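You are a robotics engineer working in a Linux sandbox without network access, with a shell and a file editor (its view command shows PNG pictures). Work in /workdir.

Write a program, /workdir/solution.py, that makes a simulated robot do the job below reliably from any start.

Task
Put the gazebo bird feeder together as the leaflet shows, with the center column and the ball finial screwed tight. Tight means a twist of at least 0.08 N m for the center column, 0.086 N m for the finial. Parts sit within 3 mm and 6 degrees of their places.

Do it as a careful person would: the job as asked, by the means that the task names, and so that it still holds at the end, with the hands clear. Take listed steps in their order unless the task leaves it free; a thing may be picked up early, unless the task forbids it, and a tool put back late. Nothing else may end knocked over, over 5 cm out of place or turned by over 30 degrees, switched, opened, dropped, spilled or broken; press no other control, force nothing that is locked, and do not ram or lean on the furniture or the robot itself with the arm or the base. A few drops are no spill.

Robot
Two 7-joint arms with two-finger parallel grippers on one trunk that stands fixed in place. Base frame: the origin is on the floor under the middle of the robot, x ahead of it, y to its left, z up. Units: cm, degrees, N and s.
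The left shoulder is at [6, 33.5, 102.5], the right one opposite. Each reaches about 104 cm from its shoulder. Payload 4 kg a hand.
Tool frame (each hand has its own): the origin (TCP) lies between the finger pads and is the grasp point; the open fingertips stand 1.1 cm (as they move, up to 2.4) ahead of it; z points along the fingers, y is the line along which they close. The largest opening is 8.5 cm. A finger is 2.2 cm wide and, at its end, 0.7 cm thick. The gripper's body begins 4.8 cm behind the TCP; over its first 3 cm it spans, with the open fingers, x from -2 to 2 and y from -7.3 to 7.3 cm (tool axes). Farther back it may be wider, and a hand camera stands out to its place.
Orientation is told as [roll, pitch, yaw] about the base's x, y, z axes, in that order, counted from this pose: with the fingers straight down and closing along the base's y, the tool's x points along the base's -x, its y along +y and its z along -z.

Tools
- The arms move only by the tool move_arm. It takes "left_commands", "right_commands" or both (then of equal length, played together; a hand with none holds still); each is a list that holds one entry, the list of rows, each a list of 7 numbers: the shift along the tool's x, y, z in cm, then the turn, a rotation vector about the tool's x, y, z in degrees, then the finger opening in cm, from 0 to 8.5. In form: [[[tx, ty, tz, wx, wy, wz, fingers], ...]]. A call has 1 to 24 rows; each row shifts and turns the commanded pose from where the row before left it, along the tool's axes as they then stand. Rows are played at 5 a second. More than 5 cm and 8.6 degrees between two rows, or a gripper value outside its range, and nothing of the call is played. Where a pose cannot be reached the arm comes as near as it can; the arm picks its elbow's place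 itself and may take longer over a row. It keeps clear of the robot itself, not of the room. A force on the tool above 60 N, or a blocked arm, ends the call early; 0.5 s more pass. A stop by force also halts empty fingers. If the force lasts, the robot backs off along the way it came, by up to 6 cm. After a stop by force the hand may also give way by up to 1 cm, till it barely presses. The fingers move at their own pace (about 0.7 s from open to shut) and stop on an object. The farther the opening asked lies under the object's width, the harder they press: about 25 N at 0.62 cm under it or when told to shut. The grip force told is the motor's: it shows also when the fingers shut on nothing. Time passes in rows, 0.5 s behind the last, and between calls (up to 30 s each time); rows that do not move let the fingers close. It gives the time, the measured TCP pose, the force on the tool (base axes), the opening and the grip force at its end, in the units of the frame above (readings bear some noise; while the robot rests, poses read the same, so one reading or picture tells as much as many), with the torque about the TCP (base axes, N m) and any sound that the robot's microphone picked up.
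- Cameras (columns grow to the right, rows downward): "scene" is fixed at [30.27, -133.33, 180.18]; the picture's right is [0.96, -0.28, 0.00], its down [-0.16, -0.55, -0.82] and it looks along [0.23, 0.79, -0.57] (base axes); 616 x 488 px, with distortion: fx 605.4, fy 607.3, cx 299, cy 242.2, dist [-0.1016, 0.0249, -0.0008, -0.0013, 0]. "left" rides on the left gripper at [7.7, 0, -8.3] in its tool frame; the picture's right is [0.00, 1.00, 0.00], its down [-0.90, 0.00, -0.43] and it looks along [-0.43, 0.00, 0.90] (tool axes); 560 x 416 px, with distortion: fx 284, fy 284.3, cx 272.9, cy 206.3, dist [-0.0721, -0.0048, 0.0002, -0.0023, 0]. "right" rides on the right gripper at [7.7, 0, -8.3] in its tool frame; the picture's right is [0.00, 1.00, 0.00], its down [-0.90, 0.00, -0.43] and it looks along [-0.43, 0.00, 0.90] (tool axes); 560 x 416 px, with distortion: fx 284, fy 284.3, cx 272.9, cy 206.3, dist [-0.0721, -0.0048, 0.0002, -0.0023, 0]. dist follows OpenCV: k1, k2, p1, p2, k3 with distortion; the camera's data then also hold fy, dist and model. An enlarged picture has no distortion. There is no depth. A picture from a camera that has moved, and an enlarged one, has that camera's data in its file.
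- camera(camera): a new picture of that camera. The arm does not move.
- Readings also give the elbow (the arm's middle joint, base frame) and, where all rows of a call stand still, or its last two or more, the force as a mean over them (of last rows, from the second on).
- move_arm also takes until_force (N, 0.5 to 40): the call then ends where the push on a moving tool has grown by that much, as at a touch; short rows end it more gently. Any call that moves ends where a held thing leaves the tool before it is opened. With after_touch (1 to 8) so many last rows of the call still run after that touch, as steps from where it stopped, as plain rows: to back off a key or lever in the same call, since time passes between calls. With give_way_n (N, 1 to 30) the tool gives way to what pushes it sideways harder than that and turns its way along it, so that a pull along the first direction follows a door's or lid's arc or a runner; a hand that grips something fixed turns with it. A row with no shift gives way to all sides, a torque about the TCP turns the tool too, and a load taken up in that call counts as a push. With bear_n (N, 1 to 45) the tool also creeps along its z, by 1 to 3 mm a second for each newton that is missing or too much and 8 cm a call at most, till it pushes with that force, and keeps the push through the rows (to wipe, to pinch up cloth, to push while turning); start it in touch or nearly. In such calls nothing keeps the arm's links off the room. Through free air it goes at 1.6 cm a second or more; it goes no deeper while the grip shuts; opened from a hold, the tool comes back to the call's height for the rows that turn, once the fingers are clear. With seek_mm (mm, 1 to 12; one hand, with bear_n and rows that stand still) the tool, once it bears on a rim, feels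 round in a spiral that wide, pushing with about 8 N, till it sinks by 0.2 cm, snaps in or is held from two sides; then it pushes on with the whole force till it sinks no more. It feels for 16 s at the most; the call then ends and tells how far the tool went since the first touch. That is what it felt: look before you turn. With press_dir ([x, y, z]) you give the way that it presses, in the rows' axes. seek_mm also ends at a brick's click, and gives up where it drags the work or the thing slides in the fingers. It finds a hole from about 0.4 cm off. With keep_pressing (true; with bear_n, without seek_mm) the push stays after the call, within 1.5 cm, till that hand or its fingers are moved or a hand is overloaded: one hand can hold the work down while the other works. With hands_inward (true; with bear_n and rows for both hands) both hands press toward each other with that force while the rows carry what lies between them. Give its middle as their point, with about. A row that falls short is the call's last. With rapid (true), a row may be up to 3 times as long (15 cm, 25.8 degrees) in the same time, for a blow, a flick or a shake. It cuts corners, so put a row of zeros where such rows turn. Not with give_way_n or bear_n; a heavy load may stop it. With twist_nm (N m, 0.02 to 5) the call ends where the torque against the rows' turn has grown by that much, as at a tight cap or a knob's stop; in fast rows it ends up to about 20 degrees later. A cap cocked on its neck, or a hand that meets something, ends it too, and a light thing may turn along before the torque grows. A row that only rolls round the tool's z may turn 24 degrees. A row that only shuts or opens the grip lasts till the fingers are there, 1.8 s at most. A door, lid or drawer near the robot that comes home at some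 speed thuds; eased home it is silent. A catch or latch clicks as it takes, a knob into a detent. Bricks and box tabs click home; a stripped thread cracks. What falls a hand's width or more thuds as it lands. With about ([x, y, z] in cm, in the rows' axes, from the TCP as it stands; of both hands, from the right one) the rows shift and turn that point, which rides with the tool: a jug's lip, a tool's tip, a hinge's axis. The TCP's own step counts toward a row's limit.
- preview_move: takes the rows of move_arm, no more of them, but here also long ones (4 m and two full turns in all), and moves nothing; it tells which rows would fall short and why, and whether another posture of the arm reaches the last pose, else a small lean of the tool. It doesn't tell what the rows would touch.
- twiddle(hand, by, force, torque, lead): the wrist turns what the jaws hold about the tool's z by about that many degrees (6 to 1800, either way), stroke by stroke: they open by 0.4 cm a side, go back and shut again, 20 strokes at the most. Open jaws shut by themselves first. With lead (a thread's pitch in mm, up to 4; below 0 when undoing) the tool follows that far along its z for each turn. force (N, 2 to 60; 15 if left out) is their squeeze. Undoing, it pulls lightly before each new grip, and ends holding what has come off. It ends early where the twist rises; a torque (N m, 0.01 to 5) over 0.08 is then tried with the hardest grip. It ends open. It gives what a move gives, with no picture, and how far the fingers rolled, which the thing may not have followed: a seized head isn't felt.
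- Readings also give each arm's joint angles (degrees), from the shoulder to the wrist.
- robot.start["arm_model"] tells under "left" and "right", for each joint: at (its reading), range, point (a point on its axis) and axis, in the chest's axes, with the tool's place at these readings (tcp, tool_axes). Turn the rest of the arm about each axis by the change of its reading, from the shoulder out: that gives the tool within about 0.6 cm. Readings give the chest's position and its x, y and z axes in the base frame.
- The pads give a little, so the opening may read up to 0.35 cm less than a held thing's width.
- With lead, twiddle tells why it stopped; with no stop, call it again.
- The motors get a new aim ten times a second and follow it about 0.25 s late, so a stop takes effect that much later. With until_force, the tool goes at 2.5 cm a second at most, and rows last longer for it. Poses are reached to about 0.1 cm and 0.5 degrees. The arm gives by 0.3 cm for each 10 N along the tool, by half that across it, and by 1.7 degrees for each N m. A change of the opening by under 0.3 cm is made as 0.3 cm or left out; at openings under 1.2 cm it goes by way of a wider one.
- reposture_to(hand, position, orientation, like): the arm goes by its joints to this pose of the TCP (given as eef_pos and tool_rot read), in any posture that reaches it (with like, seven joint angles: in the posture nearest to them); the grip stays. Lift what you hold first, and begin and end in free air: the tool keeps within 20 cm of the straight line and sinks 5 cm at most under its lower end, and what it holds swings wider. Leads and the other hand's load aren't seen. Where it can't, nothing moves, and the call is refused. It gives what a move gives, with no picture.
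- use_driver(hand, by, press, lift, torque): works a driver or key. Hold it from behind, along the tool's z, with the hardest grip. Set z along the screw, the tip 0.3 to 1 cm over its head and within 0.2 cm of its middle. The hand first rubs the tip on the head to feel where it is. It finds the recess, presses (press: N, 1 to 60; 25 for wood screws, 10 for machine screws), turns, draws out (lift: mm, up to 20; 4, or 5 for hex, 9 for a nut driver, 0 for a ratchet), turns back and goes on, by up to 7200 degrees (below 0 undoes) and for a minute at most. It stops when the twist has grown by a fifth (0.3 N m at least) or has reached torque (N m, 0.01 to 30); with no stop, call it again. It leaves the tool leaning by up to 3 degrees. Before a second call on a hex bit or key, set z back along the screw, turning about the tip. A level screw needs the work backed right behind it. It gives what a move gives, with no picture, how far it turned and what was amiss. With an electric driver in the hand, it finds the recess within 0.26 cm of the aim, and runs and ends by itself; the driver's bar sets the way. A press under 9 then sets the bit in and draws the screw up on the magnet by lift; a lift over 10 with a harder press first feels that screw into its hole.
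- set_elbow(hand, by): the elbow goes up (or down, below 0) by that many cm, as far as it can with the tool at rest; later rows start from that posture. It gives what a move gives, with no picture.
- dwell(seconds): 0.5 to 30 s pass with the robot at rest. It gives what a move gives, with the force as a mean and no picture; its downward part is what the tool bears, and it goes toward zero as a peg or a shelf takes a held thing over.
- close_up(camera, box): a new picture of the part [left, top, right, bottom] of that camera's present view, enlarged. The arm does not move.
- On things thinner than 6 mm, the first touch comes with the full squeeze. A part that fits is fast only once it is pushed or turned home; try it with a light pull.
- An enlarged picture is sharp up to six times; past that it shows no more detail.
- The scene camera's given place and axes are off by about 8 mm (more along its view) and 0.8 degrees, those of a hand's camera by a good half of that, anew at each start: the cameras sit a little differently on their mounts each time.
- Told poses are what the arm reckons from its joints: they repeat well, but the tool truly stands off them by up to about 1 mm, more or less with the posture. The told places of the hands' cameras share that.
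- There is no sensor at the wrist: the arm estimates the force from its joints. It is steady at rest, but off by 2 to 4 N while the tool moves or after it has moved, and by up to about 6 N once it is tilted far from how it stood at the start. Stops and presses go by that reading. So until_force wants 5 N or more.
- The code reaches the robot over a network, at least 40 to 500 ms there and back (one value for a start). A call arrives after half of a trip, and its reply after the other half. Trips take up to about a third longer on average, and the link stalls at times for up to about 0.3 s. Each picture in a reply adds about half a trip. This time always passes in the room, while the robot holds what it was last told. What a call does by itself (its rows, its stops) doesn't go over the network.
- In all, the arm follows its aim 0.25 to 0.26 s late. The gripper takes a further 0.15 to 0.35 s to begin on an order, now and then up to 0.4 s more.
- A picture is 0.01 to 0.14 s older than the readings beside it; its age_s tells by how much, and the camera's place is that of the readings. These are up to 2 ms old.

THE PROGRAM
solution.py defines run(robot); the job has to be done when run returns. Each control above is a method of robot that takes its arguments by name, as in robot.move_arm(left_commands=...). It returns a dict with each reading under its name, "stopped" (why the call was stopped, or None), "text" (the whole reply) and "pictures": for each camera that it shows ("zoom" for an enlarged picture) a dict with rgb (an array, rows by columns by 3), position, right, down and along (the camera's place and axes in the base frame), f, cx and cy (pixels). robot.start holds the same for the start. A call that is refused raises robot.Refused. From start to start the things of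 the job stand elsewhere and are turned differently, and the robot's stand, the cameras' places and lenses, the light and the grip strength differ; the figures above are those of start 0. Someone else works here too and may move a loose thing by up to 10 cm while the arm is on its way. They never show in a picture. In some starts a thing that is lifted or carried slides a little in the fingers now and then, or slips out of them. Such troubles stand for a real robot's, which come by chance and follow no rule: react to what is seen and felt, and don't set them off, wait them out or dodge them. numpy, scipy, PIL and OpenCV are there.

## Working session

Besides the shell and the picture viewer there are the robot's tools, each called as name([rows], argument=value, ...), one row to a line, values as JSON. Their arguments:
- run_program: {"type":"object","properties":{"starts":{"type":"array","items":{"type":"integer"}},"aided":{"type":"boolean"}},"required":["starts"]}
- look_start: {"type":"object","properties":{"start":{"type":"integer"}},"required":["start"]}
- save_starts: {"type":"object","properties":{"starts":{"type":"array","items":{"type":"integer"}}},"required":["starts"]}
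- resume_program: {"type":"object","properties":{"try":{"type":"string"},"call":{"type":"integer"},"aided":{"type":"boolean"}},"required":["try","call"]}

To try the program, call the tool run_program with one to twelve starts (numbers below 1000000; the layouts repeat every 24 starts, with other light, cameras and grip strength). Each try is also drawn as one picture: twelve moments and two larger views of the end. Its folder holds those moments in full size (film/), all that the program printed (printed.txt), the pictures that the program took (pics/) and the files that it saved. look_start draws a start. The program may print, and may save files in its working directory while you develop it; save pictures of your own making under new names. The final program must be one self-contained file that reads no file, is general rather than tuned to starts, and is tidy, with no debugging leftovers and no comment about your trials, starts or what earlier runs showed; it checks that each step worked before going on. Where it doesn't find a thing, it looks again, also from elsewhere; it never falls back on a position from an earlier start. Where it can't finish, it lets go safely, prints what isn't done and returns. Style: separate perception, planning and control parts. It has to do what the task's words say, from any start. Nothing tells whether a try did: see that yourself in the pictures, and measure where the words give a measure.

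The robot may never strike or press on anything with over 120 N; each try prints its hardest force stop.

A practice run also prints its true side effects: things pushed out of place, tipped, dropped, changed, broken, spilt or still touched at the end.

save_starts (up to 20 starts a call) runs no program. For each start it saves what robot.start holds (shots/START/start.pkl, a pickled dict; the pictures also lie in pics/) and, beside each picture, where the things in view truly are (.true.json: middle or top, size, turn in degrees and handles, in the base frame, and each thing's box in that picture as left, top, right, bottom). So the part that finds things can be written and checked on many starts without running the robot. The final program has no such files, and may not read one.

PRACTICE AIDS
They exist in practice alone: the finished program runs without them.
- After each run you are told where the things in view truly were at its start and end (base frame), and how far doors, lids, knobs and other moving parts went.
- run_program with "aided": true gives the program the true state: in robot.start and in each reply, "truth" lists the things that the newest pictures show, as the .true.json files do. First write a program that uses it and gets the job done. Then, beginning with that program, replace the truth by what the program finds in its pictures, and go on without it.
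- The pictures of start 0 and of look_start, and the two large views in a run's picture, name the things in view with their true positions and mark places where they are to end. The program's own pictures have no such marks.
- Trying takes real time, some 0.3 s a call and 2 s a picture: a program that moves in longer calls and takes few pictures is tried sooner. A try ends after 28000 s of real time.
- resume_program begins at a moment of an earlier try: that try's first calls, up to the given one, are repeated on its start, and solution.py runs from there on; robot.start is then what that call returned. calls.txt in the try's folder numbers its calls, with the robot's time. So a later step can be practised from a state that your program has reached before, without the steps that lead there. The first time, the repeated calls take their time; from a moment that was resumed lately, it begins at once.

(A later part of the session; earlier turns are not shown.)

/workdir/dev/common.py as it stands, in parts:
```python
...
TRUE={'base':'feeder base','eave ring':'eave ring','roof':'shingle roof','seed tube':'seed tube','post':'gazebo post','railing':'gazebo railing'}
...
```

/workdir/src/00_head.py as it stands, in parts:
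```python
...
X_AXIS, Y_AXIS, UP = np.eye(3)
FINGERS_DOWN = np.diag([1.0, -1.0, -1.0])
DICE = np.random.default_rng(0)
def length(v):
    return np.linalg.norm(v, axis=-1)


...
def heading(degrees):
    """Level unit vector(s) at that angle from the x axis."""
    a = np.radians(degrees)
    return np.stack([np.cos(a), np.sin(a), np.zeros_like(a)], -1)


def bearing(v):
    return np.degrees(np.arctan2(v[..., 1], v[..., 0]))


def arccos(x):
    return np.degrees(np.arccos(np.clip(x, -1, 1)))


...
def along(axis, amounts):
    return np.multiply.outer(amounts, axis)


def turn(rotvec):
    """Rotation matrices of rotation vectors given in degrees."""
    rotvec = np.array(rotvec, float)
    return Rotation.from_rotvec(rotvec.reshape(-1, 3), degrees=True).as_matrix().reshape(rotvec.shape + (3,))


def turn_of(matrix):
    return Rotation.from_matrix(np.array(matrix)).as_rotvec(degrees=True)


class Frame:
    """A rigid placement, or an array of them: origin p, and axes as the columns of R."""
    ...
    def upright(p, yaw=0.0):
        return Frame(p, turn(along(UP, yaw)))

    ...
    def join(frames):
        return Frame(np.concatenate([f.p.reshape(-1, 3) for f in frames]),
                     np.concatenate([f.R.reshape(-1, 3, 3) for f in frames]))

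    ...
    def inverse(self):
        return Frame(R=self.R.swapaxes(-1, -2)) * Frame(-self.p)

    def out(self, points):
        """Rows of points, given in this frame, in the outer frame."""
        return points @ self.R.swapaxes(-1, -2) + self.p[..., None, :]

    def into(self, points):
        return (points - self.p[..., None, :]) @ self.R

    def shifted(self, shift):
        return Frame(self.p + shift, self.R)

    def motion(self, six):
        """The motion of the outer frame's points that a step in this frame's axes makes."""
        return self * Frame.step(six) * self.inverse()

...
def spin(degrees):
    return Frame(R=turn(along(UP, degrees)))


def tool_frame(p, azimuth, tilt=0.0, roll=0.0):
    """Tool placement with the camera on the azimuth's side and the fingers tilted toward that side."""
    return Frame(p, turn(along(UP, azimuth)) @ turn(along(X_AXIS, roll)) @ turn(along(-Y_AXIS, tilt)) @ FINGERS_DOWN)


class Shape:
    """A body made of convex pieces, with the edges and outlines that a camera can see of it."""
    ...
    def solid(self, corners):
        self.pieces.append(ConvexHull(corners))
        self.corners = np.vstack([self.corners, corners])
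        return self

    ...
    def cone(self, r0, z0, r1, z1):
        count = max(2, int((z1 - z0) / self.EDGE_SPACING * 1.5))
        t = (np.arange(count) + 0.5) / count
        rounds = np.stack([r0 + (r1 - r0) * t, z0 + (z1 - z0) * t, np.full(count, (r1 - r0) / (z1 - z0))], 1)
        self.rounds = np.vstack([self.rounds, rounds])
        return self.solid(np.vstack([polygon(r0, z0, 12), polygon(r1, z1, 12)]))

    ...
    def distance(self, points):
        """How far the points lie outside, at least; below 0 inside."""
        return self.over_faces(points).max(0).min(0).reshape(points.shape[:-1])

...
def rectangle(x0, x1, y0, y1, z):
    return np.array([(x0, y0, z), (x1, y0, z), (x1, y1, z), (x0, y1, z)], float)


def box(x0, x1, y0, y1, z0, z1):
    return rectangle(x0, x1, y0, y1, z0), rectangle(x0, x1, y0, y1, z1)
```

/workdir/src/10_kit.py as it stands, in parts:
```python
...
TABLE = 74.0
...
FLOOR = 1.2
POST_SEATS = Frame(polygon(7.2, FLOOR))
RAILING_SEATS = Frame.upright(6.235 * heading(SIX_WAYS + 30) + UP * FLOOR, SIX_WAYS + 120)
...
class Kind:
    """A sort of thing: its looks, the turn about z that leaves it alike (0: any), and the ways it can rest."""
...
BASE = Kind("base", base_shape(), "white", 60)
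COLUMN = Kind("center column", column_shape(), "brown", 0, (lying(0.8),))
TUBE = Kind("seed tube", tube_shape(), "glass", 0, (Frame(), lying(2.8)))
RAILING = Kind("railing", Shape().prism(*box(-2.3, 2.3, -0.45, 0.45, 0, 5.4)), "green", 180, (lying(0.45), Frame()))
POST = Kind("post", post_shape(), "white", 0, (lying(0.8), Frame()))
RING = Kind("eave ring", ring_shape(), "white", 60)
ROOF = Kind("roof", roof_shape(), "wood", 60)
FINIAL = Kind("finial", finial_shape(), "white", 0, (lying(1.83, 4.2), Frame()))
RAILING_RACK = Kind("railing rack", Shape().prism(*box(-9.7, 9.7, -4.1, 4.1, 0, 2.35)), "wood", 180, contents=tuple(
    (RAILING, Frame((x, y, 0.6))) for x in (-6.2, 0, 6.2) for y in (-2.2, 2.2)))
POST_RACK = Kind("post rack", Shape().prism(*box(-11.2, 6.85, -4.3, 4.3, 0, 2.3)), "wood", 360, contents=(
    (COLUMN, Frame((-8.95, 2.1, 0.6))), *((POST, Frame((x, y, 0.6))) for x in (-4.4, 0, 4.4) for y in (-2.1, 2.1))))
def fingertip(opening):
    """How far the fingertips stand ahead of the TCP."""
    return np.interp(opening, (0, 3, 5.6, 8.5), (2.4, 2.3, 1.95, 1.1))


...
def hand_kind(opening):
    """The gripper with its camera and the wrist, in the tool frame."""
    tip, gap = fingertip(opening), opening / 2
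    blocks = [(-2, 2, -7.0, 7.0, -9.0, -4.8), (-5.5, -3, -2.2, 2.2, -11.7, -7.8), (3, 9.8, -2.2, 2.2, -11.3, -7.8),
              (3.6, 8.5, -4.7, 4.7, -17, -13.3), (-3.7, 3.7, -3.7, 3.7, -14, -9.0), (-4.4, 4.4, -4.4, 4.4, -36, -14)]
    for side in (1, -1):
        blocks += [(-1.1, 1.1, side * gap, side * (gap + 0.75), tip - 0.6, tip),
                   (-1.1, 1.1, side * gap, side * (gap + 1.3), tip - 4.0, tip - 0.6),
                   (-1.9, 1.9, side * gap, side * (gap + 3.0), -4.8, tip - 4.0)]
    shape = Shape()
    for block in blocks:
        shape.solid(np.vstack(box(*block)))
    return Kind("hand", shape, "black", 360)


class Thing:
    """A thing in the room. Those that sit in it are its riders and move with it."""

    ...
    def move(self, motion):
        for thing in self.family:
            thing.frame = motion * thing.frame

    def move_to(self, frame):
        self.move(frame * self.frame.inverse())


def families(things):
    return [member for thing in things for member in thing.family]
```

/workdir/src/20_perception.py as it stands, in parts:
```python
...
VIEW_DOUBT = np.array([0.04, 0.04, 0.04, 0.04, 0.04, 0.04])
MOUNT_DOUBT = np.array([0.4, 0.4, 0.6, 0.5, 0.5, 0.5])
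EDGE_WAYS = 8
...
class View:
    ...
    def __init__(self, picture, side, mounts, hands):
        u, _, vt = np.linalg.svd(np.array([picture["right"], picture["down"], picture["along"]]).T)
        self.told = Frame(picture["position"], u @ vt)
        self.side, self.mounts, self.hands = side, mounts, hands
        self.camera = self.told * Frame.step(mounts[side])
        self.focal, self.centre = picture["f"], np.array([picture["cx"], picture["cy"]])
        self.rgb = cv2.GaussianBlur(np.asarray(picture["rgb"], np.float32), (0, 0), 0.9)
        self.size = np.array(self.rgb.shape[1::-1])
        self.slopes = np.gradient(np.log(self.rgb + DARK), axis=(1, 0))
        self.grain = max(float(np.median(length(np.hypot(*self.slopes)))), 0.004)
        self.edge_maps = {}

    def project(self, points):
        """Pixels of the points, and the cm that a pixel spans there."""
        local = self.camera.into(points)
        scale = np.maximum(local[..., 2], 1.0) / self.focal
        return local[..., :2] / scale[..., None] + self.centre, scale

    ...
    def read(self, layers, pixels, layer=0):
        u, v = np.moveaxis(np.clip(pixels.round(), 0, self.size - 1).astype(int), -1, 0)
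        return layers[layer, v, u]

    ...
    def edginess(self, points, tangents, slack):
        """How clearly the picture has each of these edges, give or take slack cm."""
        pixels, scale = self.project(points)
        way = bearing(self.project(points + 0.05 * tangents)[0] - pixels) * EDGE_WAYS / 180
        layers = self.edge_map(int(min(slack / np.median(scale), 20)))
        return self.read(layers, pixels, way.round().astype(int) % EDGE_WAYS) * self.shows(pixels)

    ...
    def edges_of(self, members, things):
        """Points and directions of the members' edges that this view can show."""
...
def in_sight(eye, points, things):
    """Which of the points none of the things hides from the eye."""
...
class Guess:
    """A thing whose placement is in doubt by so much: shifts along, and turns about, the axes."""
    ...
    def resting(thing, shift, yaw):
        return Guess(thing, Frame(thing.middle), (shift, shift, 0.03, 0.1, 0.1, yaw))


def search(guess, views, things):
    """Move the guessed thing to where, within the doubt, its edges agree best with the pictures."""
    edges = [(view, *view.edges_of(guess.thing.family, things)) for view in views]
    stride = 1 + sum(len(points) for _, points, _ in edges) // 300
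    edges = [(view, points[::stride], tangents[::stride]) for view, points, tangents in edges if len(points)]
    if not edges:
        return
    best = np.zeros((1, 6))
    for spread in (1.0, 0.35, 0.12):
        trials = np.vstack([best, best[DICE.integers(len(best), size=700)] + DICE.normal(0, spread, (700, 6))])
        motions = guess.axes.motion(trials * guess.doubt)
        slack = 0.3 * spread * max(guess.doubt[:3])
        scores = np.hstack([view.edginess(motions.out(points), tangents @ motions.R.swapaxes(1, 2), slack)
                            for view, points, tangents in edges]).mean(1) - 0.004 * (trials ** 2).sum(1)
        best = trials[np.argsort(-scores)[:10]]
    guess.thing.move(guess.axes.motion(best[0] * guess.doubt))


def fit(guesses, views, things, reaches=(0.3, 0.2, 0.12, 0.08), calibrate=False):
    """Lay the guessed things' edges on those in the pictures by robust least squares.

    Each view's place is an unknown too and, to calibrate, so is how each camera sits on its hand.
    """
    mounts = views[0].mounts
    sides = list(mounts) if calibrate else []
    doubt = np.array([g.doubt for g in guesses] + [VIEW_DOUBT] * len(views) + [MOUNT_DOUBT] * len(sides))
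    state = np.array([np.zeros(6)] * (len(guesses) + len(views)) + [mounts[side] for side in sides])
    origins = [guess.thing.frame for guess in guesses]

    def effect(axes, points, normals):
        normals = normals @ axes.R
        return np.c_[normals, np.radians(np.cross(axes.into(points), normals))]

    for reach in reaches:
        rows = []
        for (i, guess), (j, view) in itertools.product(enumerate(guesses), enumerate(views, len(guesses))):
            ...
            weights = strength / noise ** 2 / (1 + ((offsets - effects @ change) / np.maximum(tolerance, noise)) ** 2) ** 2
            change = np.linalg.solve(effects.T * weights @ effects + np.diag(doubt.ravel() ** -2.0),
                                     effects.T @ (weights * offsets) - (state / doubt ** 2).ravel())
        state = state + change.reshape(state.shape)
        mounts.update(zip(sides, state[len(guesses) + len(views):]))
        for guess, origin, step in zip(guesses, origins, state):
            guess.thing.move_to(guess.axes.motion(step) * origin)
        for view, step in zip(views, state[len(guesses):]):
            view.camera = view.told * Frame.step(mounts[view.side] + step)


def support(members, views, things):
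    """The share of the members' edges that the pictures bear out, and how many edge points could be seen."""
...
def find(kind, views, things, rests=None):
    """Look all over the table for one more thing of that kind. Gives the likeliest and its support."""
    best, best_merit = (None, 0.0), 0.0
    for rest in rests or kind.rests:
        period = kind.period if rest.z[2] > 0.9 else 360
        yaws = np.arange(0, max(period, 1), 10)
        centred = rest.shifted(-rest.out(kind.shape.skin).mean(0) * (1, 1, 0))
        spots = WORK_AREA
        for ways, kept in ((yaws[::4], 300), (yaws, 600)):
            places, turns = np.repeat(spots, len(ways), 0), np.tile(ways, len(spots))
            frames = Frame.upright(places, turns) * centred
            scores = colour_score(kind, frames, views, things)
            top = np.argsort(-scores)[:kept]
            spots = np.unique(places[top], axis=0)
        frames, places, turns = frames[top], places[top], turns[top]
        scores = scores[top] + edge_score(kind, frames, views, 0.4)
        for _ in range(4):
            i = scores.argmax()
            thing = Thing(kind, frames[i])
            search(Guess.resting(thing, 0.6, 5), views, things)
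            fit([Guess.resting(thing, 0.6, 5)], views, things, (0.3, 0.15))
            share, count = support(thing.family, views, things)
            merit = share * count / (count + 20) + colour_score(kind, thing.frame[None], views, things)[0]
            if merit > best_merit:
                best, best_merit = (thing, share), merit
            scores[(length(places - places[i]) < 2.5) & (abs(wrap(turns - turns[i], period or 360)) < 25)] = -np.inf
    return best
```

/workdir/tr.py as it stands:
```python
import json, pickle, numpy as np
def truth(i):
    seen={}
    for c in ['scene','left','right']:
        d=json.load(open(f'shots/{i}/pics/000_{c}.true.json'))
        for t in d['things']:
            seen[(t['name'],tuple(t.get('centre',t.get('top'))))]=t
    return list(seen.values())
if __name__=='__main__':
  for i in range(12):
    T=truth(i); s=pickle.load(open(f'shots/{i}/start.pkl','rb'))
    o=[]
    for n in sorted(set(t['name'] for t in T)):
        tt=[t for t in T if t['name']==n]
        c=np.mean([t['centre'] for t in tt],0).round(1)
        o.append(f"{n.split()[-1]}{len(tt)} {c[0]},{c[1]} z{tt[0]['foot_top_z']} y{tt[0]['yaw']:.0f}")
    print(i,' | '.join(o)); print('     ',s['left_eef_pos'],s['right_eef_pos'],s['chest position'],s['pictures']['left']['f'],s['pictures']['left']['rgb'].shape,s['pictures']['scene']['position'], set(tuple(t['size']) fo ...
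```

View /workdir/m1.png

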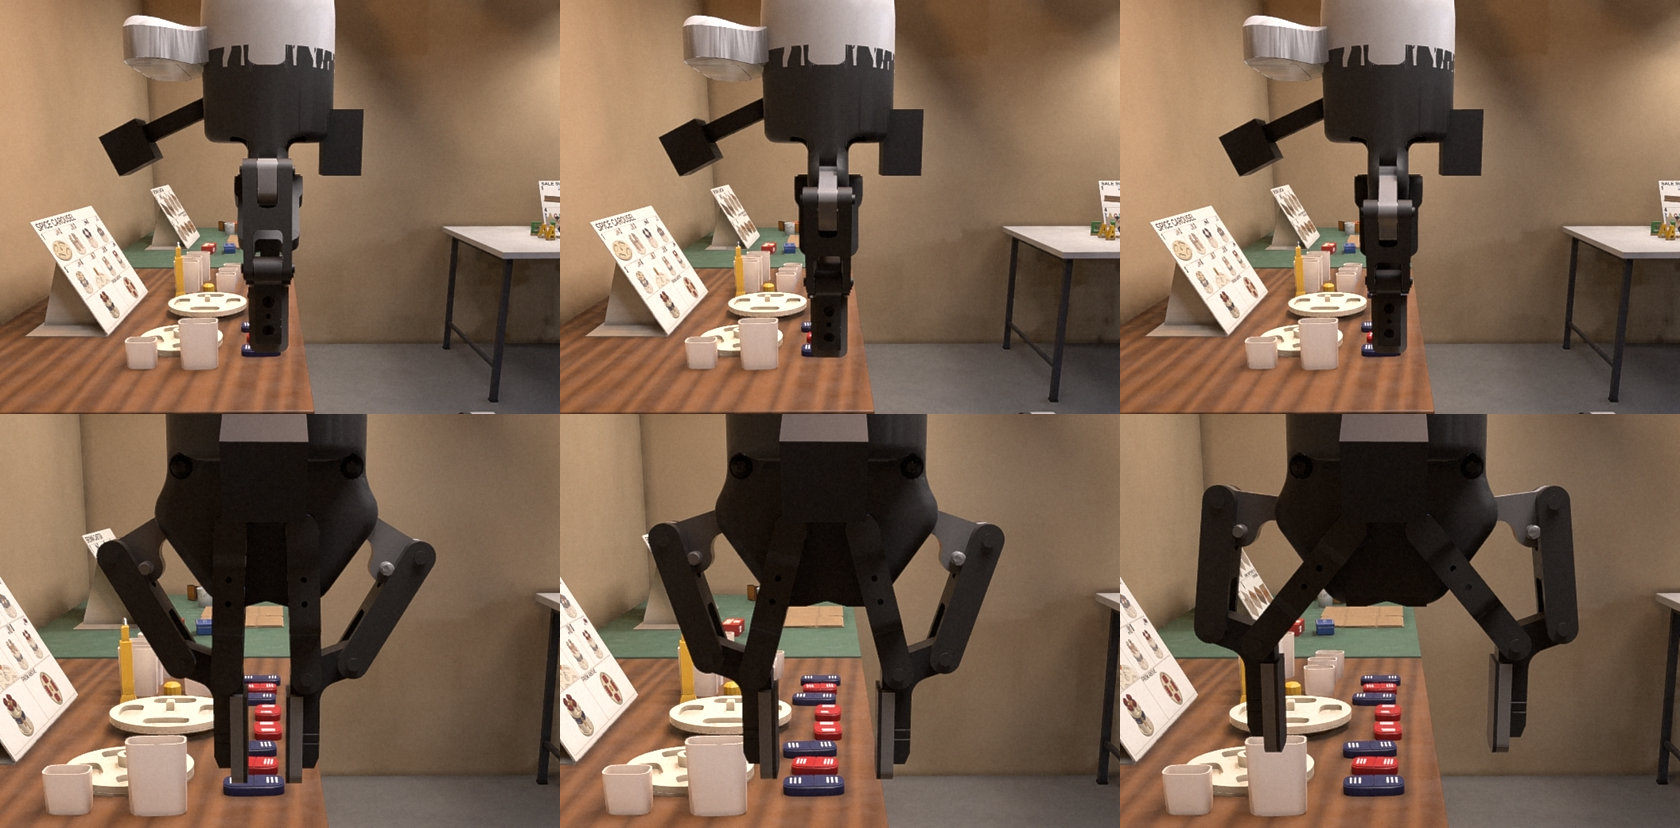

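```bash
cd /workdir && python3 - <<'EOF'
s=open('src/10_kit.py').read()
a=s.index("    tip, gap = fingertip(opening)"); b=s.index('    return Kind("hand"')
s=s[:a]+'''    tip, gap = fingertip(opening), opening / 2
    shape = Shape().cone(4.6, -36, 4.6, -20).cone(4.0, -20, 3.8, -9.7)
    shape.solid(np.vstack([rectangle(-1.6, 1.6, -1.7, 1.7, -4.8), rectangle(-1.6, 1.6, -5, 5, -9.7)]))
    blocks = [(-5.5, -3, -1.7, 1.7, -11.7, -7.8), (6.3, 10.1, -1.7, 1.7, -11.3, -7.8), (3, 7, -1, 1, -12.2, -9.5),
              (3.6, 8.7, -4.7, 4.7, -17, -13.3)]
    linkage = np.array([(1.2, gap, tip - 3.6), (1.2, gap + 1.35, tip - 3.6), (1.4, gap + 3.05, tip - 4.4),
                        (1.5, 6.5 + 0.16 * gap, tip - 9), (1.5, 6, tip - 10.3), (1.95, 0.7 * gap + 1, tip - 5.6),
                        (1.95, 1, -8.5)])
    for side in (1, -1):
        blocks += [(-1.1, 1.1, side * gap, side * (gap + 0.75), tip - 0.6, tip),
                   (-1.1, 1.1, side * gap, side * (gap + 1.35), tip - 3.6, tip - 0.6)]
        shape.solid(np.vstack([linkage * (1, side, 1), linkage * (-1, side, 1)]))
    for block in blocks:
        shape.solid(np.vstack(box(*block)))
'''+s[b:]
open('src/10_kit.py','w').write(s)

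s=open('src/20_perception.py').read()
s=s.replace("MOUNT_DOUBT = np.array([0.4, 0.4, 0.6,","MOUNT_DOUBT = np.array([0.3, 0.3, 0.8,")
s=s.replace("""        self.camera = self.told * Frame.step(mounts[side])
""","""        self.correct(mounts[side])
""")
s=s.replace("""    def project(self, points):
""","""    def correct(self, correction):
        self.correction, self.camera = correction, self.told * Frame.step(correction)

    def project(self, points):
""")
a=s.index("def search("); b=s.index("def fit(")
s=s[:a]+'''def best_step(members, axes, doubt, views, things):
    """The step, within the doubt, that brings the members' edges into best agreement with the pictures."""
    edges = [(view, *view.edges_of(members, things)) for view in views]
    stride = 1 + sum(len(points) for _, points, _ in edges) // 300
    edges = [(view, points[::stride], tangents[::stride]) for view, points, tangents in edges if len(points)]
    best = np.zeros((1, 6))
    for spread in (1.0, 0.35, 0.12) if edges else ():
        trials = np.vstack([best, best[DICE.integers(len(best), size=700)] + DICE.normal(0, spread, (700, 6))])
        motions = axes.motion(trials * doubt)
        slack = 0.3 * spread * max(doubt[:3])
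        scores = np.hstack([view.edginess(motions.out(points), tangents @ motions.R.swapaxes(1, 2), slack)
                            for view, points, tangents in edges]).mean(1) - 0.004 * (trials ** 2).sum(1)
        best = trials[np.argsort(-scores)[:10]]
    return best[0] * doubt


def search(guess, views, things):
    """Move the guessed thing to the best place within its doubt."""
    guess.thing.move(guess.axes.motion(best_step(guess.thing.family, guess.axes, guess.doubt, views, things)))
    fit([guess], views, things, (0.25, 0.15, 0.1))


'''+s[b:]
s=s.replace("""    state = np.array([np.zeros(6)] * (len(guesses) + len(views)) + [mounts[side] for side in sides])
""","""    state = np.array([np.zeros(6)] * len(guesses) + [view.correction - mounts[view.side] for view in views]
                     + [mounts[side] for side in sides])
""")
s=s.replace("view.camera = view.told * Frame.step(mounts[view.side] + step)","view.correct(mounts[view.side] + step)")
s=s.replace("""            fit([Guess.resting(thing, 0.6, 5)], views, things, (0.3, 0.15))
""","")
s=s.replace("""            thing = Thing(kind, frames[i])
""","""            thing = Thing(kind, frames[i])
            for view in views:
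                view.correct(view.mounts[view.side])
""")
s=s.replace('''        return Guess(thing, Frame(thing.middle), (shift, shift, 0.03, 0.1, 0.1, yaw))
''','''        return Guess(thing, Frame(thing.middle), (shift, shift, 0.03, 0.1, 0.1, yaw))

    @staticmethod
    def held(thing, tool, slide, swing):
        """Between the pads a thing can slide and swing, but hardly do anything else."""
        return Guess(thing, tool * Frame(UP), (slide, 0.04, slide, 0.3 + swing / 5, swing, 0.3 + swing / 5))
''')
s+='''def calibrate(found, views):
    """Work out how the cameras sit on the hands from things that they saw from several sides."""
    members = families(found)
    for view in views:
        view.correct(view.correction - best_step(members, view.camera, MOUNT_DOUBT, [view], members))
    for reaches in ((0.6, 0.6, 0.4, 0.3), (0.5, 0.3, 0.2, 0.1, 0.1)):
        fit([Guess.resting(thing, 1, 5) for thing in found], views, members, reaches, calibrate=True)


def track(guesses, views, things):
    """Update things from new views. Each comes with a narrow guess, and a wide one that counts if clearly better."""
    chosen = []
    for narrow, wide in guesses:
        thing, expected = narrow.thing, narrow.thing.frame
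        fit([narrow], views, things)
        unmoved = support(thing.family, views, things)[0]
        search(wide, views, things)
        share, count = support(thing.family, views, things)
        moved = (share - unmoved) * count > 6 + 0.05 * count
        if not moved:
            thing.move_to(expected)
        chosen.append(wide if moved else narrow)
    fit(chosen, views, things)


'''
open('src/20_perception.py','w').write(s)
EOF
cat > src/30_planning.py <<'EOF'
# ======================================================================================================
# Planning: which arm takes a part how, where the base should stand, and by which way a hand travels
# ======================================================================================================

SIDES = {"left": 1, "right": -1}
UPPER_ARM, FOREARM, WRIST_TO_TCP = 42.08, 31.43, 30.95
CAMERA_ON_TOOL = Frame((7.7, 0, -8.3), np.array([(0, 1, 0), (-0.903, 0, -0.43), (-0.43, 0, 0.903)]).T)
STAND_OFF = Frame(UP * -7.0)
LIFT = 3.5
TRAVEL_CLEARANCE = 2.0


@dataclass
class Grasp:
    """The tool's placement on a part, the part's width there, and the opening to come and go with."""
    tool: Frame
    width: float
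    opening: float
    cost: float


def pinches(point, azimuth, tilts, width, play, below=9.0, beyond=9.0, cost=0.0):
    """Grasps about a point of a part, with the fingertips at most that far below it and beyond it."""
    grasps = []
    for tilt in sorted({sign * tilt for tilt in tilts for sign in (1, -1)}):
        cos, sin, _ = np.maximum(abs(heading(tilt)), 1e-6)
        overlap = min(1.85, (below - 1.1 * sin) / cos, (beyond - 1.1 * cos) / sin)
        tool = tool_frame(point, azimuth, tilt) * Frame(UP * (overlap - fingertip(width)))
        grasps.append(Grasp(tool, width, round(min(width + play, 8.5), 1), cost + abs(tilt) / 150))
    return grasps


ANY_TILT, SIDEWAYS = range(0, 91, 15), range(45, 91, 15)
GRASPS = {
    BASE: pinches((0, 5.45, 2.0), 0, (0, 15, 30, 45), 5.6, 1.2, below=0.6),
    COLUMN: pinches((0, 0, 17.4), 0, ANY_TILT, 1.6, 1.6) + pinches((0, 0, 15), 0, SIDEWAYS, 1.6, 1.6, beyond=0.6, cost=1),
    TUBE: pinches((0, 0, 8.0), 0, (45, 55, 65, 75, 90), 5.6, 2.0),
    RAILING: [grasp for x in (0.6, 1.3) for grasp in pinches((x, 0, 4.5), 0, (20, 30, 40, 50, 60, 70), 0.9, 0.9, cost=x / 3)]
    + pinches((0, 0, 4.3), 90, SIDEWAYS, 4.6, 0.9, beyond=0.3, cost=2),
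    POST: pinches((0, 0, 8.6), 0, ANY_TILT, 1.6, 1.4) + pinches((0, 0, 8), 0, SIDEWAYS, 1.6, 1.4, beyond=0.6, cost=1),
    RING: [grasp for x in (0, 1.1, -1.1) for grasp in pinches((x, 6.235, 0.9), 0, (15, 30, 45), 2.77, 1.1, below=0.7)],
    ROOF: pinches((0, 0, 8.7), 0, (0, 15, 30, 45, 60), 3.81, 1.6, below=1.15),
    FINIAL: pinches((0, 0, 3.1), 0, range(0, 106, 15), 3.2, 1.6, below=1.6, beyond=1.3),
}


@dataclass
class Step:
    """A part's seat in the base's frame. The part comes straight down from entry, and first meets its mate at engage."""
    kind: Kind
    seat: Frame
    entry: float
    engage: float
    screwed: bool = False


STEPS = [Step(COLUMN, Frame(UP * FLOOR), 3.5, 1.2, screwed=True),
         Step(TUBE, Frame(UP * FLOOR), 22.5, 1.4),
         *(Step(RAILING, seat, 6.5, 1.4) for seat in RAILING_SEATS),
         *(Step(POST, seat, 7.2, 1.4) for seat in POST_SEATS),
         Step(RING, Frame(UP * (FLOOR + 9.5)), 13.2, 1.3),
         Step(ROOF, Frame(UP * (FLOOR + 9.9)), 12.5, 1.1),
         Step(FINIAL, Frame(UP * (FLOOR + 19.3)), 3.5, 1.4, screwed=True)]


def shoulder(side):
    return np.array([6.0, 33.0 * SIDES[side], 102.5])


def posture(side, tools):
    """The joint angles that reach the tool placements with the elbow up, and how far the wrist is from the shoulder."""
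    wrist = tools.p - WRIST_TO_TCP * tools.z - shoulder(side)
    stretch, swing = length(wrist), bearing(wrist)
    rise = arccos(wrist[..., 2] / stretch) - arccos((UPPER_ARM ** 2 + stretch ** 2 - FOREARM ** 2) / (2 * UPPER_ARM * stretch))
    bend = arccos((stretch ** 2 - UPPER_ARM ** 2 - FOREARM ** 2) / (2 * UPPER_ARM * FOREARM))
    pitch, hinge = heading(rise + bend), heading(swing + 90)
    forearm = heading(swing) * pitch[..., 1:2] + UP * pitch[..., :1]
    hand = np.stack([np.cross(hinge, forearm), hinge, forearm], -2) @ tools.R
    sign = SIDES[side]
    return np.stack([-sign * swing, rise, 0 * rise, bend, sign * bearing(hand[..., 2]), arccos(hand[..., 2, 2]),
                     -sign * bearing(hand[..., 2, :])], -1), stretch


def penalty(value, easy, limit):
    """Nothing up to easy, then growing to 3 at the limit, and infinite past it."""
    share = np.maximum((value - easy) / (limit - easy), 0)
    return np.where(share > 1, np.inf, 3 * share ** 2)


def strain(side, tools):
    """How awkward the tool placements are for that arm: near full stretch, a straight wrist or a joint's end."""
    joints, stretch = posture(side, tools)
    twist, bend, roll = np.moveaxis(abs(joints[..., 4:]), -1, 0)
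    return (penalty(stretch, 62, 71.8) + penalty(stretch, 40, 30) + penalty(twist, 80, 145)
            + penalty(bend, 45, 18) + penalty(bend, 100, 114) + penalty(roll, 110, 162))


def skins(things):
    return np.vstack([thing.skin for thing in things] + [np.zeros((0, 3))])


def clearance(shape, frames, points, enough=3.0):
    """For each placement of the shape, its distance from the nearest of the points."""
    low, high = shape.corners.min(0) - enough, shape.corners.max(0) + enough
    gaps = np.full(len(frames), enough)
    for i, frame in enumerate(frames):
        local = frame.into(points)
        near = local[((local > low) & (local < high)).all(1)]
        if len(near):
            gaps[i] = min(enough, shape.distance(near).min())
    return gaps


def headroom(shape, frames):
    return frames.out(shape.corners)[..., 2].min(-1) - TABLE


@functools.lru_cache(maxsize=None)
def holds(kind):
    """Every grasp's tool placements on a part, once for each turn that leaves the part alike."""
    return spin(np.arange(0, 360, kind.period or 15))[None] * Frame.join([grasp.tool for grasp in GRASPS[kind]])[:, None]


def reach_cost(side, tools, rise):
    return np.maximum.reduce([strain(side, t) for t in (tools, tools * STAND_OFF, tools.shifted(UP * rise))])


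def crowding(grasp, tools, rise, points):
    """How near the hand comes to the points as it closes in on each placement and rises from it."""
    open_hand, shut_hand = hand_kind(grasp.opening).shape, hand_kind(round(grasp.width, 1)).shape
    gaps = np.where(headroom(shut_hand, tools) > 0.1, 3.0, 0.0)
    stations = [(open_hand, tools * Frame(STAND_OFF.p * share)) for share in (0, 0.3, 0.6, 1)]
    stations += [(shut_hand, tools.shifted(UP * height)) for height in np.arange(rise, 0, -3)]
    for shape, frames in stations:
        clear = gaps > 0.15
        gaps[clear] = np.minimum(gaps[clear], clearance(shape, frames[clear], points, 1.5))
    return penalty(gaps, 1.5, 0.15)


def hold_costs(kind, frame, rise, points):
    """What it costs to take or leave a part that is placed so: by arm, grasp and turn."""
    tools = frame * holds(kind)
    costs = np.array([reach_cost(side, tools, rise) for side in SIDES])
    costs[:, abs(tools.R[..., 2, 1]) > max(0.14, abs(tools.R[..., 2, 1]).min() + 0.05)] = np.inf
    for g, grasp in enumerate(GRASPS[kind]):
        reached = np.isfinite(costs[:, g]).any(0)
        if reached.any():
            costs[:, g, reached] += crowding(grasp, tools[g][reached], rise, points) + grasp.cost / 2
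    return costs


@dataclass
class Transfer:
    side: str
    part: Thing
    grasp: Grasp
    pick: Frame
    place: Frame
    cost: float


def plan_transfer(parts, goal, rise, things):
    """The best way to bring one of the parts to the goal, or None."""
    kind, plans = parts[0].kind, []
    places = goal * holds(kind)
    place_costs = hold_costs(kind, goal, rise, skins(t for t in things if [t] != parts))
    for part in parts:
        picks = part.frame * holds(kind)
        pick_costs = hold_costs(kind, part.frame, LIFT, skins(t for t in things if t is not part))
        turning = arccos((np.einsum("gaij,gbij->gab", picks.R, places.R) - 1) / 2)
        costs = pick_costs[..., None] + place_costs[:, :, None] + turning / 200
        s, g, a, b = best = np.unravel_index(costs.argmin(), costs.shape)
        if np.isfinite(costs[best]):
            plans.append(Transfer(list(SIDES)[s], part, GRASPS[kind][g], picks[g, a], places[g, b], costs[best]))
    return min(plans, key=lambda plan: plan.cost, default=None)


def best_stroke(costs):
    """Of costs by turn, 15 degrees apart: the cost, last turn and sweep of the best run of turns to screw through."""
    worst, runs = costs, []
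    for count in range(1, 17):
        worst = np.maximum(worst, np.roll(costs, count, -1))
        runs.append(worst + 12 / count)
    runs = np.stack(runs, -1).reshape(costs.shape[:-1] + (-1,))
    first, count = np.divmod(runs.argmin(-1), 16)
    return runs.min(-1), first, 15.0 * (count + 1)


def plan_strokes(part, things):
    """The arm, grasp, first tool placement and clockwise sweep to screw the upright part down with, or None."""
    frame = Frame(part.frame.p)
    costs, first, sweep = best_stroke(hold_costs(part.kind, frame, 0, skins(t for t in things if t is not part)))
    s, g = best = np.unravel_index(costs.argmin(), costs.shape)
    if np.isfinite(costs[best]):
        return list(SIDES)[s], GRASPS[part.kind][g], holds(part.kind)[g, first[best]], sweep[best]
    return None


def site_costs(sites, base, steps, things):
    """For each place of the base, how awkward the steps would be there."""
    total, built, waiting = np.zeros(len(sites)), list(base.family), [t for t in things if t not in base.family]
    for step in steps:
        part = next(t for t in waiting if t.kind is step.kind)
        waiting.remove(part)
        tools, points = step.seat * holds(step.kind), skins(built)
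        snug = np.array([crowding(grasp, base.frame * t, step.entry, points) for grasp, t in zip(GRASPS[step.kind], tools)])
        fixed = hold_costs(step.kind, part.frame, LIFT, skins(waiting)).min(2, keepdims=True) + snug
        best = np.full(len(sites), 12.0)
        for side, costs in zip(SIDES, fixed):
            fair = costs < fixed.min() + 4
            if fair.any():
                best = np.minimum(best, (reach_cost(side, sites[:, None] * tools[fair], step.entry) + costs[fair]).min(1))
        total += best ** 2
        if step.screwed:
            strokes = [best_stroke(reach_cost(side, sites[:, None, None] * tools, 0))[0].min(1) for side in SIDES]
            total += 3 * np.minimum(np.min(strokes, 0), 12) ** 2
        if step.kind is RAILING:
            tall = skins(waiting)
            tall = tall[tall[:, 2] > TABLE + 8]
            total += np.minimum(penalty(length((sites.p[:, None] - tall)[..., :2]).min(1), 17, 13), 12)
        built.append(Thing(step.kind, base.frame * step.seat))
    return total


def plan_site(base, steps, things):
    """How to slide the base to where the steps are easiest, or None if it stands well enough."""
    others = [t for t in things if t not in base.family]
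    points = skins(others)
    shifts = np.mgrid[-24:7:2, -24:25:2, 0:1].reshape(3, -1).T
    spots = base.frame.p + shifts
    spots = spots[(spots[:, 0] > points[:, 0].min() + 11) & (length((spots[:, None] - points)[..., :2]).min(1) > 10)]
    turns = np.arange(-25, 26, 10)
    sites = Frame.join([base.frame, Frame.upright(spots[:, None], base.frame.yaw + turns)])
    sites = sites[np.r_[True, clearance(BASE.shape, sites[1:], points) > 1.8]]
    costs = site_costs(sites, base, steps, things) + np.r_[0, 12 + 0.5 * length(sites.p[1:] - base.frame.p)]
    pick_costs = hold_costs(BASE, base.frame, 0, points)
    elbow_room = min(1.2, clearance(BASE.shape, sites[:1], points)[0] - 0.1)
    for i in itertools.takewhile(bool, np.argsort(costs)):
        if clearance(BASE.shape, between(base.frame, sites[i], 12), points).min() < elbow_room:
            continue
        moved = [Thing(BASE, sites[i])]
        if not all(np.isfinite(hold_costs(t.kind, t.frame, LIFT, skins(o for o in others + moved if o is not t))).any()
                   for t in others if t.kind in (TUBE, FINIAL)):
            continue
        drag_costs = pick_costs + hold_costs(BASE, sites[i], 0, points)
        s, g, a = best = np.unravel_index(drag_costs.argmin(), drag_costs.shape)
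        if np.isfinite(drag_costs[best]):
            hold = holds(BASE)[g, a]
            return Transfer(list(SIDES)[s], base, GRASPS[BASE][g], base.frame * hold, sites[i] * hold, drag_costs[best])
    return None


def between(start, goal, shares):
    """Placements on the straight way: at these shares of it, or so many evenly spaced."""
    shares = np.arange(1, shares + 1) / shares if np.isscalar(shares) else shares
    return Frame(start.p + along(goal.p - start.p, shares), turn(along(turn_of(goal.R @ start.R.T), shares)) @ start.R)


def effort(start, goal):
    """The length of a move, with 2 degrees counted as 1 cm."""
    return np.hypot(length(goal.p - start.p), arccos(((start.R * goal.R).sum((-1, -2)) - 1) / 2) / 2)


def plan_route(side, start, goal, bodies, things):
    """Corners of a way for the tool along which the bodies, each a shape and its frame on the tool, touch nothing."""
    points = skins(things)

    def room(tools):
        return np.min([np.minimum(clearance(shape, tools * frame, points), headroom(shape, tools * frame))
                       for shape, frame in bodies], 0)

    ends = Frame.join([start, goal])
    room_at_ends, strained = room(ends), np.isinf(strain(side, ends))

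    def passable(tools):
        away = effort(tools[:, None], ends)
        fine = np.isfinite(strain(side, tools)) | (strained & (away < 8)).any(1)
        needed = np.minimum(TRAVEL_CLEARANCE, (room_at_ends - 0.35 + 0.15 * np.maximum(away - 4, 0)).min(1))
        fine[fine] = room(tools[fine]) > needed[fine]
        return fine

    nodes = Frame.join([ends, ends * STAND_OFF] + [ends.shifted(UP * rise) for rise in (4, 8, 13, 19, 26)])
    for count in (30, 100, 250):
        extra = between(start, goal, DICE.uniform(0, 1, count)).shifted(DICE.uniform((-12, -12, 0), (8, 12, 24), (count, 3)))
        easy = tool_frame(extra.p, bearing(extra.p - shoulder(side)) + DICE.uniform(-110, 110, count), DICE.uniform(0, 50, count))
        nodes = Frame.join([nodes, extra[::2], easy[1::2]])
        nodes = nodes[passable(nodes)]
        costs = effort(nodes[:, None], nodes[None]) + 6
        checked = set()
        for _ in range(400):
            distances, previous = dijkstra(costs, indices=1, return_predecessors=True)
            if np.isinf(distances[0]):
                break
            path = [0]
            while path[-1] != 1:
                path.append(previous[path[-1]])
            leg = next((leg for leg in zip(path, path[1:]) if leg not in checked), None)
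            if leg is None:
                return nodes[path[1:]]
            checked.add(leg)
            if not passable(between(nodes[leg[0]], nodes[leg[1]], int(costs[leg] / 1.5) - 2)).all():
                costs[leg] = costs[leg[::-1]] = np.inf
    return None


def watching(target, azimuth, pitch, distance):
    """Tool placement whose camera, slung under the hand, looks at the target from that side."""
    tool = tool_frame(target, azimuth, 25.45 - pitch)
    return tool * Frame(-CAMERA_ON_TOOL.p - distance * CAMERA_ON_TOOL.z)


def parked(side):
    """Where an idle hand waits, out of the other's way and with the table in view."""
    return tool_frame((50, 38 * SIDES[side], 110), 115 * SIDES[side], -25)


def plan_lookout(side, tool, part, things):
    """A placement from which that hand sees clearly more of the part than from where it is, or None."""
    azimuths, pitches = np.mgrid[70:171:20, 45:76:15].reshape(2, -1)
    tools = watching(part.middle, SIDES[side] * azimuths, pitches, 45)
    tools = tools[(strain(side, tools) < 2.5) & (clearance(hand_kind(8.5).shape, tools, skins(things), 10.0) >= 10)]
    tools = Frame.join([tool, tools])
    skin = part.skin
    seen = [in_sight(eye, skin, [t for t in things if t is not part]).mean() for eye in (tools * CAMERA_ON_TOOL).p]
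    return tools[int(np.argmax(seen))] if seen[0] < 0.6 * max(seen) else None


EOF
cat > dev/t_plan.py <<'EOF'
exec(open('/workdir/dev/common.py').read())
sys.path.insert(0,'/workdir'); os.chdir('/workdir')
from tr import truth
def layout(i,rng):
    T=truth(i); W=[]
    def one(n): return [t for t in T if t['name']==n]
    for k in (BASE,RING,ROOF,TUBE):
        t=one(TRUE[k.name]); 
        if not t: return None
        t=t[0]; W.append(Thing(k,Frame.upright((*t['centre'][:2],74),t['yaw'])))
    for k,n in ((RAILING_RACK,'gazebo railing'),(POST_RACK,'gazebo post')):
        t=one(n); W.append(Thing(k,Frame.upright((*np.mean([x['centre'] for x in t],0)[:2],74),t[0]['yaw'])))
    P=skins(families(W))
    while True:
        f=Thing(FINIAL,Frame.upright((rng.uniform(50,74),rng.uniform(-14,26),74),rng.uniform(0,360))*FINIAL.rests[0])
        if clearance(FINIAL.shape,f.frame[None],P)[0]>2.5: return W+[f]
def ang(f):
    a,r,p=Rotation.from_matrix(f.R@FINGERS_DOWN).as_euler('ZXY',degrees=True); return f'{a:.0f}/{-p:.0f}'
def simulate(W,route=True):
    base=W[0]; t0=time.time(); p=plan_site(base,STEPS,families(W)); o=[f'base {base.frame.p[:2]}']
    if p: base.move(p.place*p.pick.inverse()); o.append(f'-> {base.frame.p[:2]} {p.side[0]} {ang(p.pick)} {p.cost:.1f}')
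    o.append(f'({time.time()-t0:.0f}s)'); at={s:parked(s) for s in SIDES}
    for st in STEPS:
        parts=[t for t in families(W) if t.kind is st.kind and t not in base.family]
        p=plan_transfer(parts,base.frame*st.seat,st.entry,families(W))
        if p is None: o.append(f'**{st.kind.name} FAIL**'); part=parts[0]
        else:
            part=p.part; txt=f'{st.kind.name.split()[-1][:3]} {p.side[0]} {ang(p.pick)}>{ang(p.place)} {p.cost:.1f}'
            if route:
                other=[s for s in SIDES if s!=p.side][0]; at[other]=parked(other); H=[Thing(hand_kind(8.5),at[other])]
                r1=plan_route(p.side,at[p.side],p.pick*STAND_OFF,[(hand_kind(p.grasp.opening).shape,Frame())],families(W)+H)
                r2=plan_route(p.side,p.pick.shifted(UP*LIFT),p.place.shifted(UP*st.entry),[(hand_kind(round(p.grasp.width,1)).shape,Frame()),(part.kind.shape,p.pick.inverse()*part.frame)],[t for t in families(W) if t is not part]+H)
                at[p.side]=p.place*STAND_OFF; txt+=' '+''.join('**NOROUTE**' if r is None else str(len(r)) for r in (r1,r2))
            o.append(txt)
        for t in W:
            if part in t.riders: t.riders.remove(part)
        if part in W: W.remove(part)
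        part.frame=base.frame*st.seat; base.riders.append(part)
        if st.screwed:
            s=plan_strokes(part,families(W)); o.append('**SCREW FAIL**' if s is None else f'screw {s[0][0]} {ang(s[2])} {s[3]}')
    return ' | '.join(o)+f' ({time.time()-t0:.0f}s)'
if __name__=='__main__':
  for i in map(int,sys.argv[1:]):
    W=layout(i%12,np.random.default_rng(i))
    if W: print(i,simulate(W),flush=True)
EOF
python3 dev/t_plan.py 0 9
```

```text
0 base [74.7 -1.3] | -> [70.7 -1.3] r 56/15 0.6 | (4s) | col l -53/30>-49/30 0.3 12 | screw r 75/30 90.0 | tub l 118/-55>101/-55 0.6 12 | rai r -86/-50>131/-50 3.5 12 | rai l 94/-40>-169/-40 5.6 24 | rai r -86/-50>-109/-50 4.7 12 | rai l 94/-50>131/-50 5.4 23 | rai l -176/-45>101/-45 2.9 22 | rai l 94/-50>71/-50 5.6 22 | pos r 37/15>41/15 1.3 12 | pos r 67/15>41/15 0.4 12 | pos r 7/30>56/30 1.9 12 | pos l -143/-45>116/-45 2.5 22 | pos r 172/-60>161/-60 1.6 22 | pos l -128/-30>-154/-30 0.4 21 | rin r -143/-45>-109/-45 1.8 12 | roo l 152/-45>-169/-45 1.7 12 | **finial FAIL** | screw r 60/30 75.0 (32s)
9 base [79.9 -5.3] | -> [73.9 -7.3] r -2/30 1.9 | (6s) | col r 7/30>-7/30 0.3 12 | screw r 60/30 90.0 | tub r -107/-55>-112/-55 0.4 22 | rai l -175/-45>-157/-45 5.6 22 | rai l 95/-40>173/-40 6.5 22 | rai r 95/-50>-127/-50 5.3 23 | rai l 95/-60>113/-60 2.8 22 | **railing FAIL** | rai r 95/-40>-127/-40 7.5 22 | pos r 52/15>23/15 1.4 22 | pos r 22/15>23/15 0.3 13 | pos r 97/30>53/30 1.1 23 | pos r 142/-45>-112/-45 3.2 23 | pos l 22/30>-37/30 1.7 12 | pos l 22/30>8/30 0.4 22 | rin r 68/30>53/30 1.7 22 | roo l 132/-60>113/-60 0.8 12 | fin l 60/19>98/-75 2.3 22 | screw r 60/30 75.0 (30s)
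```

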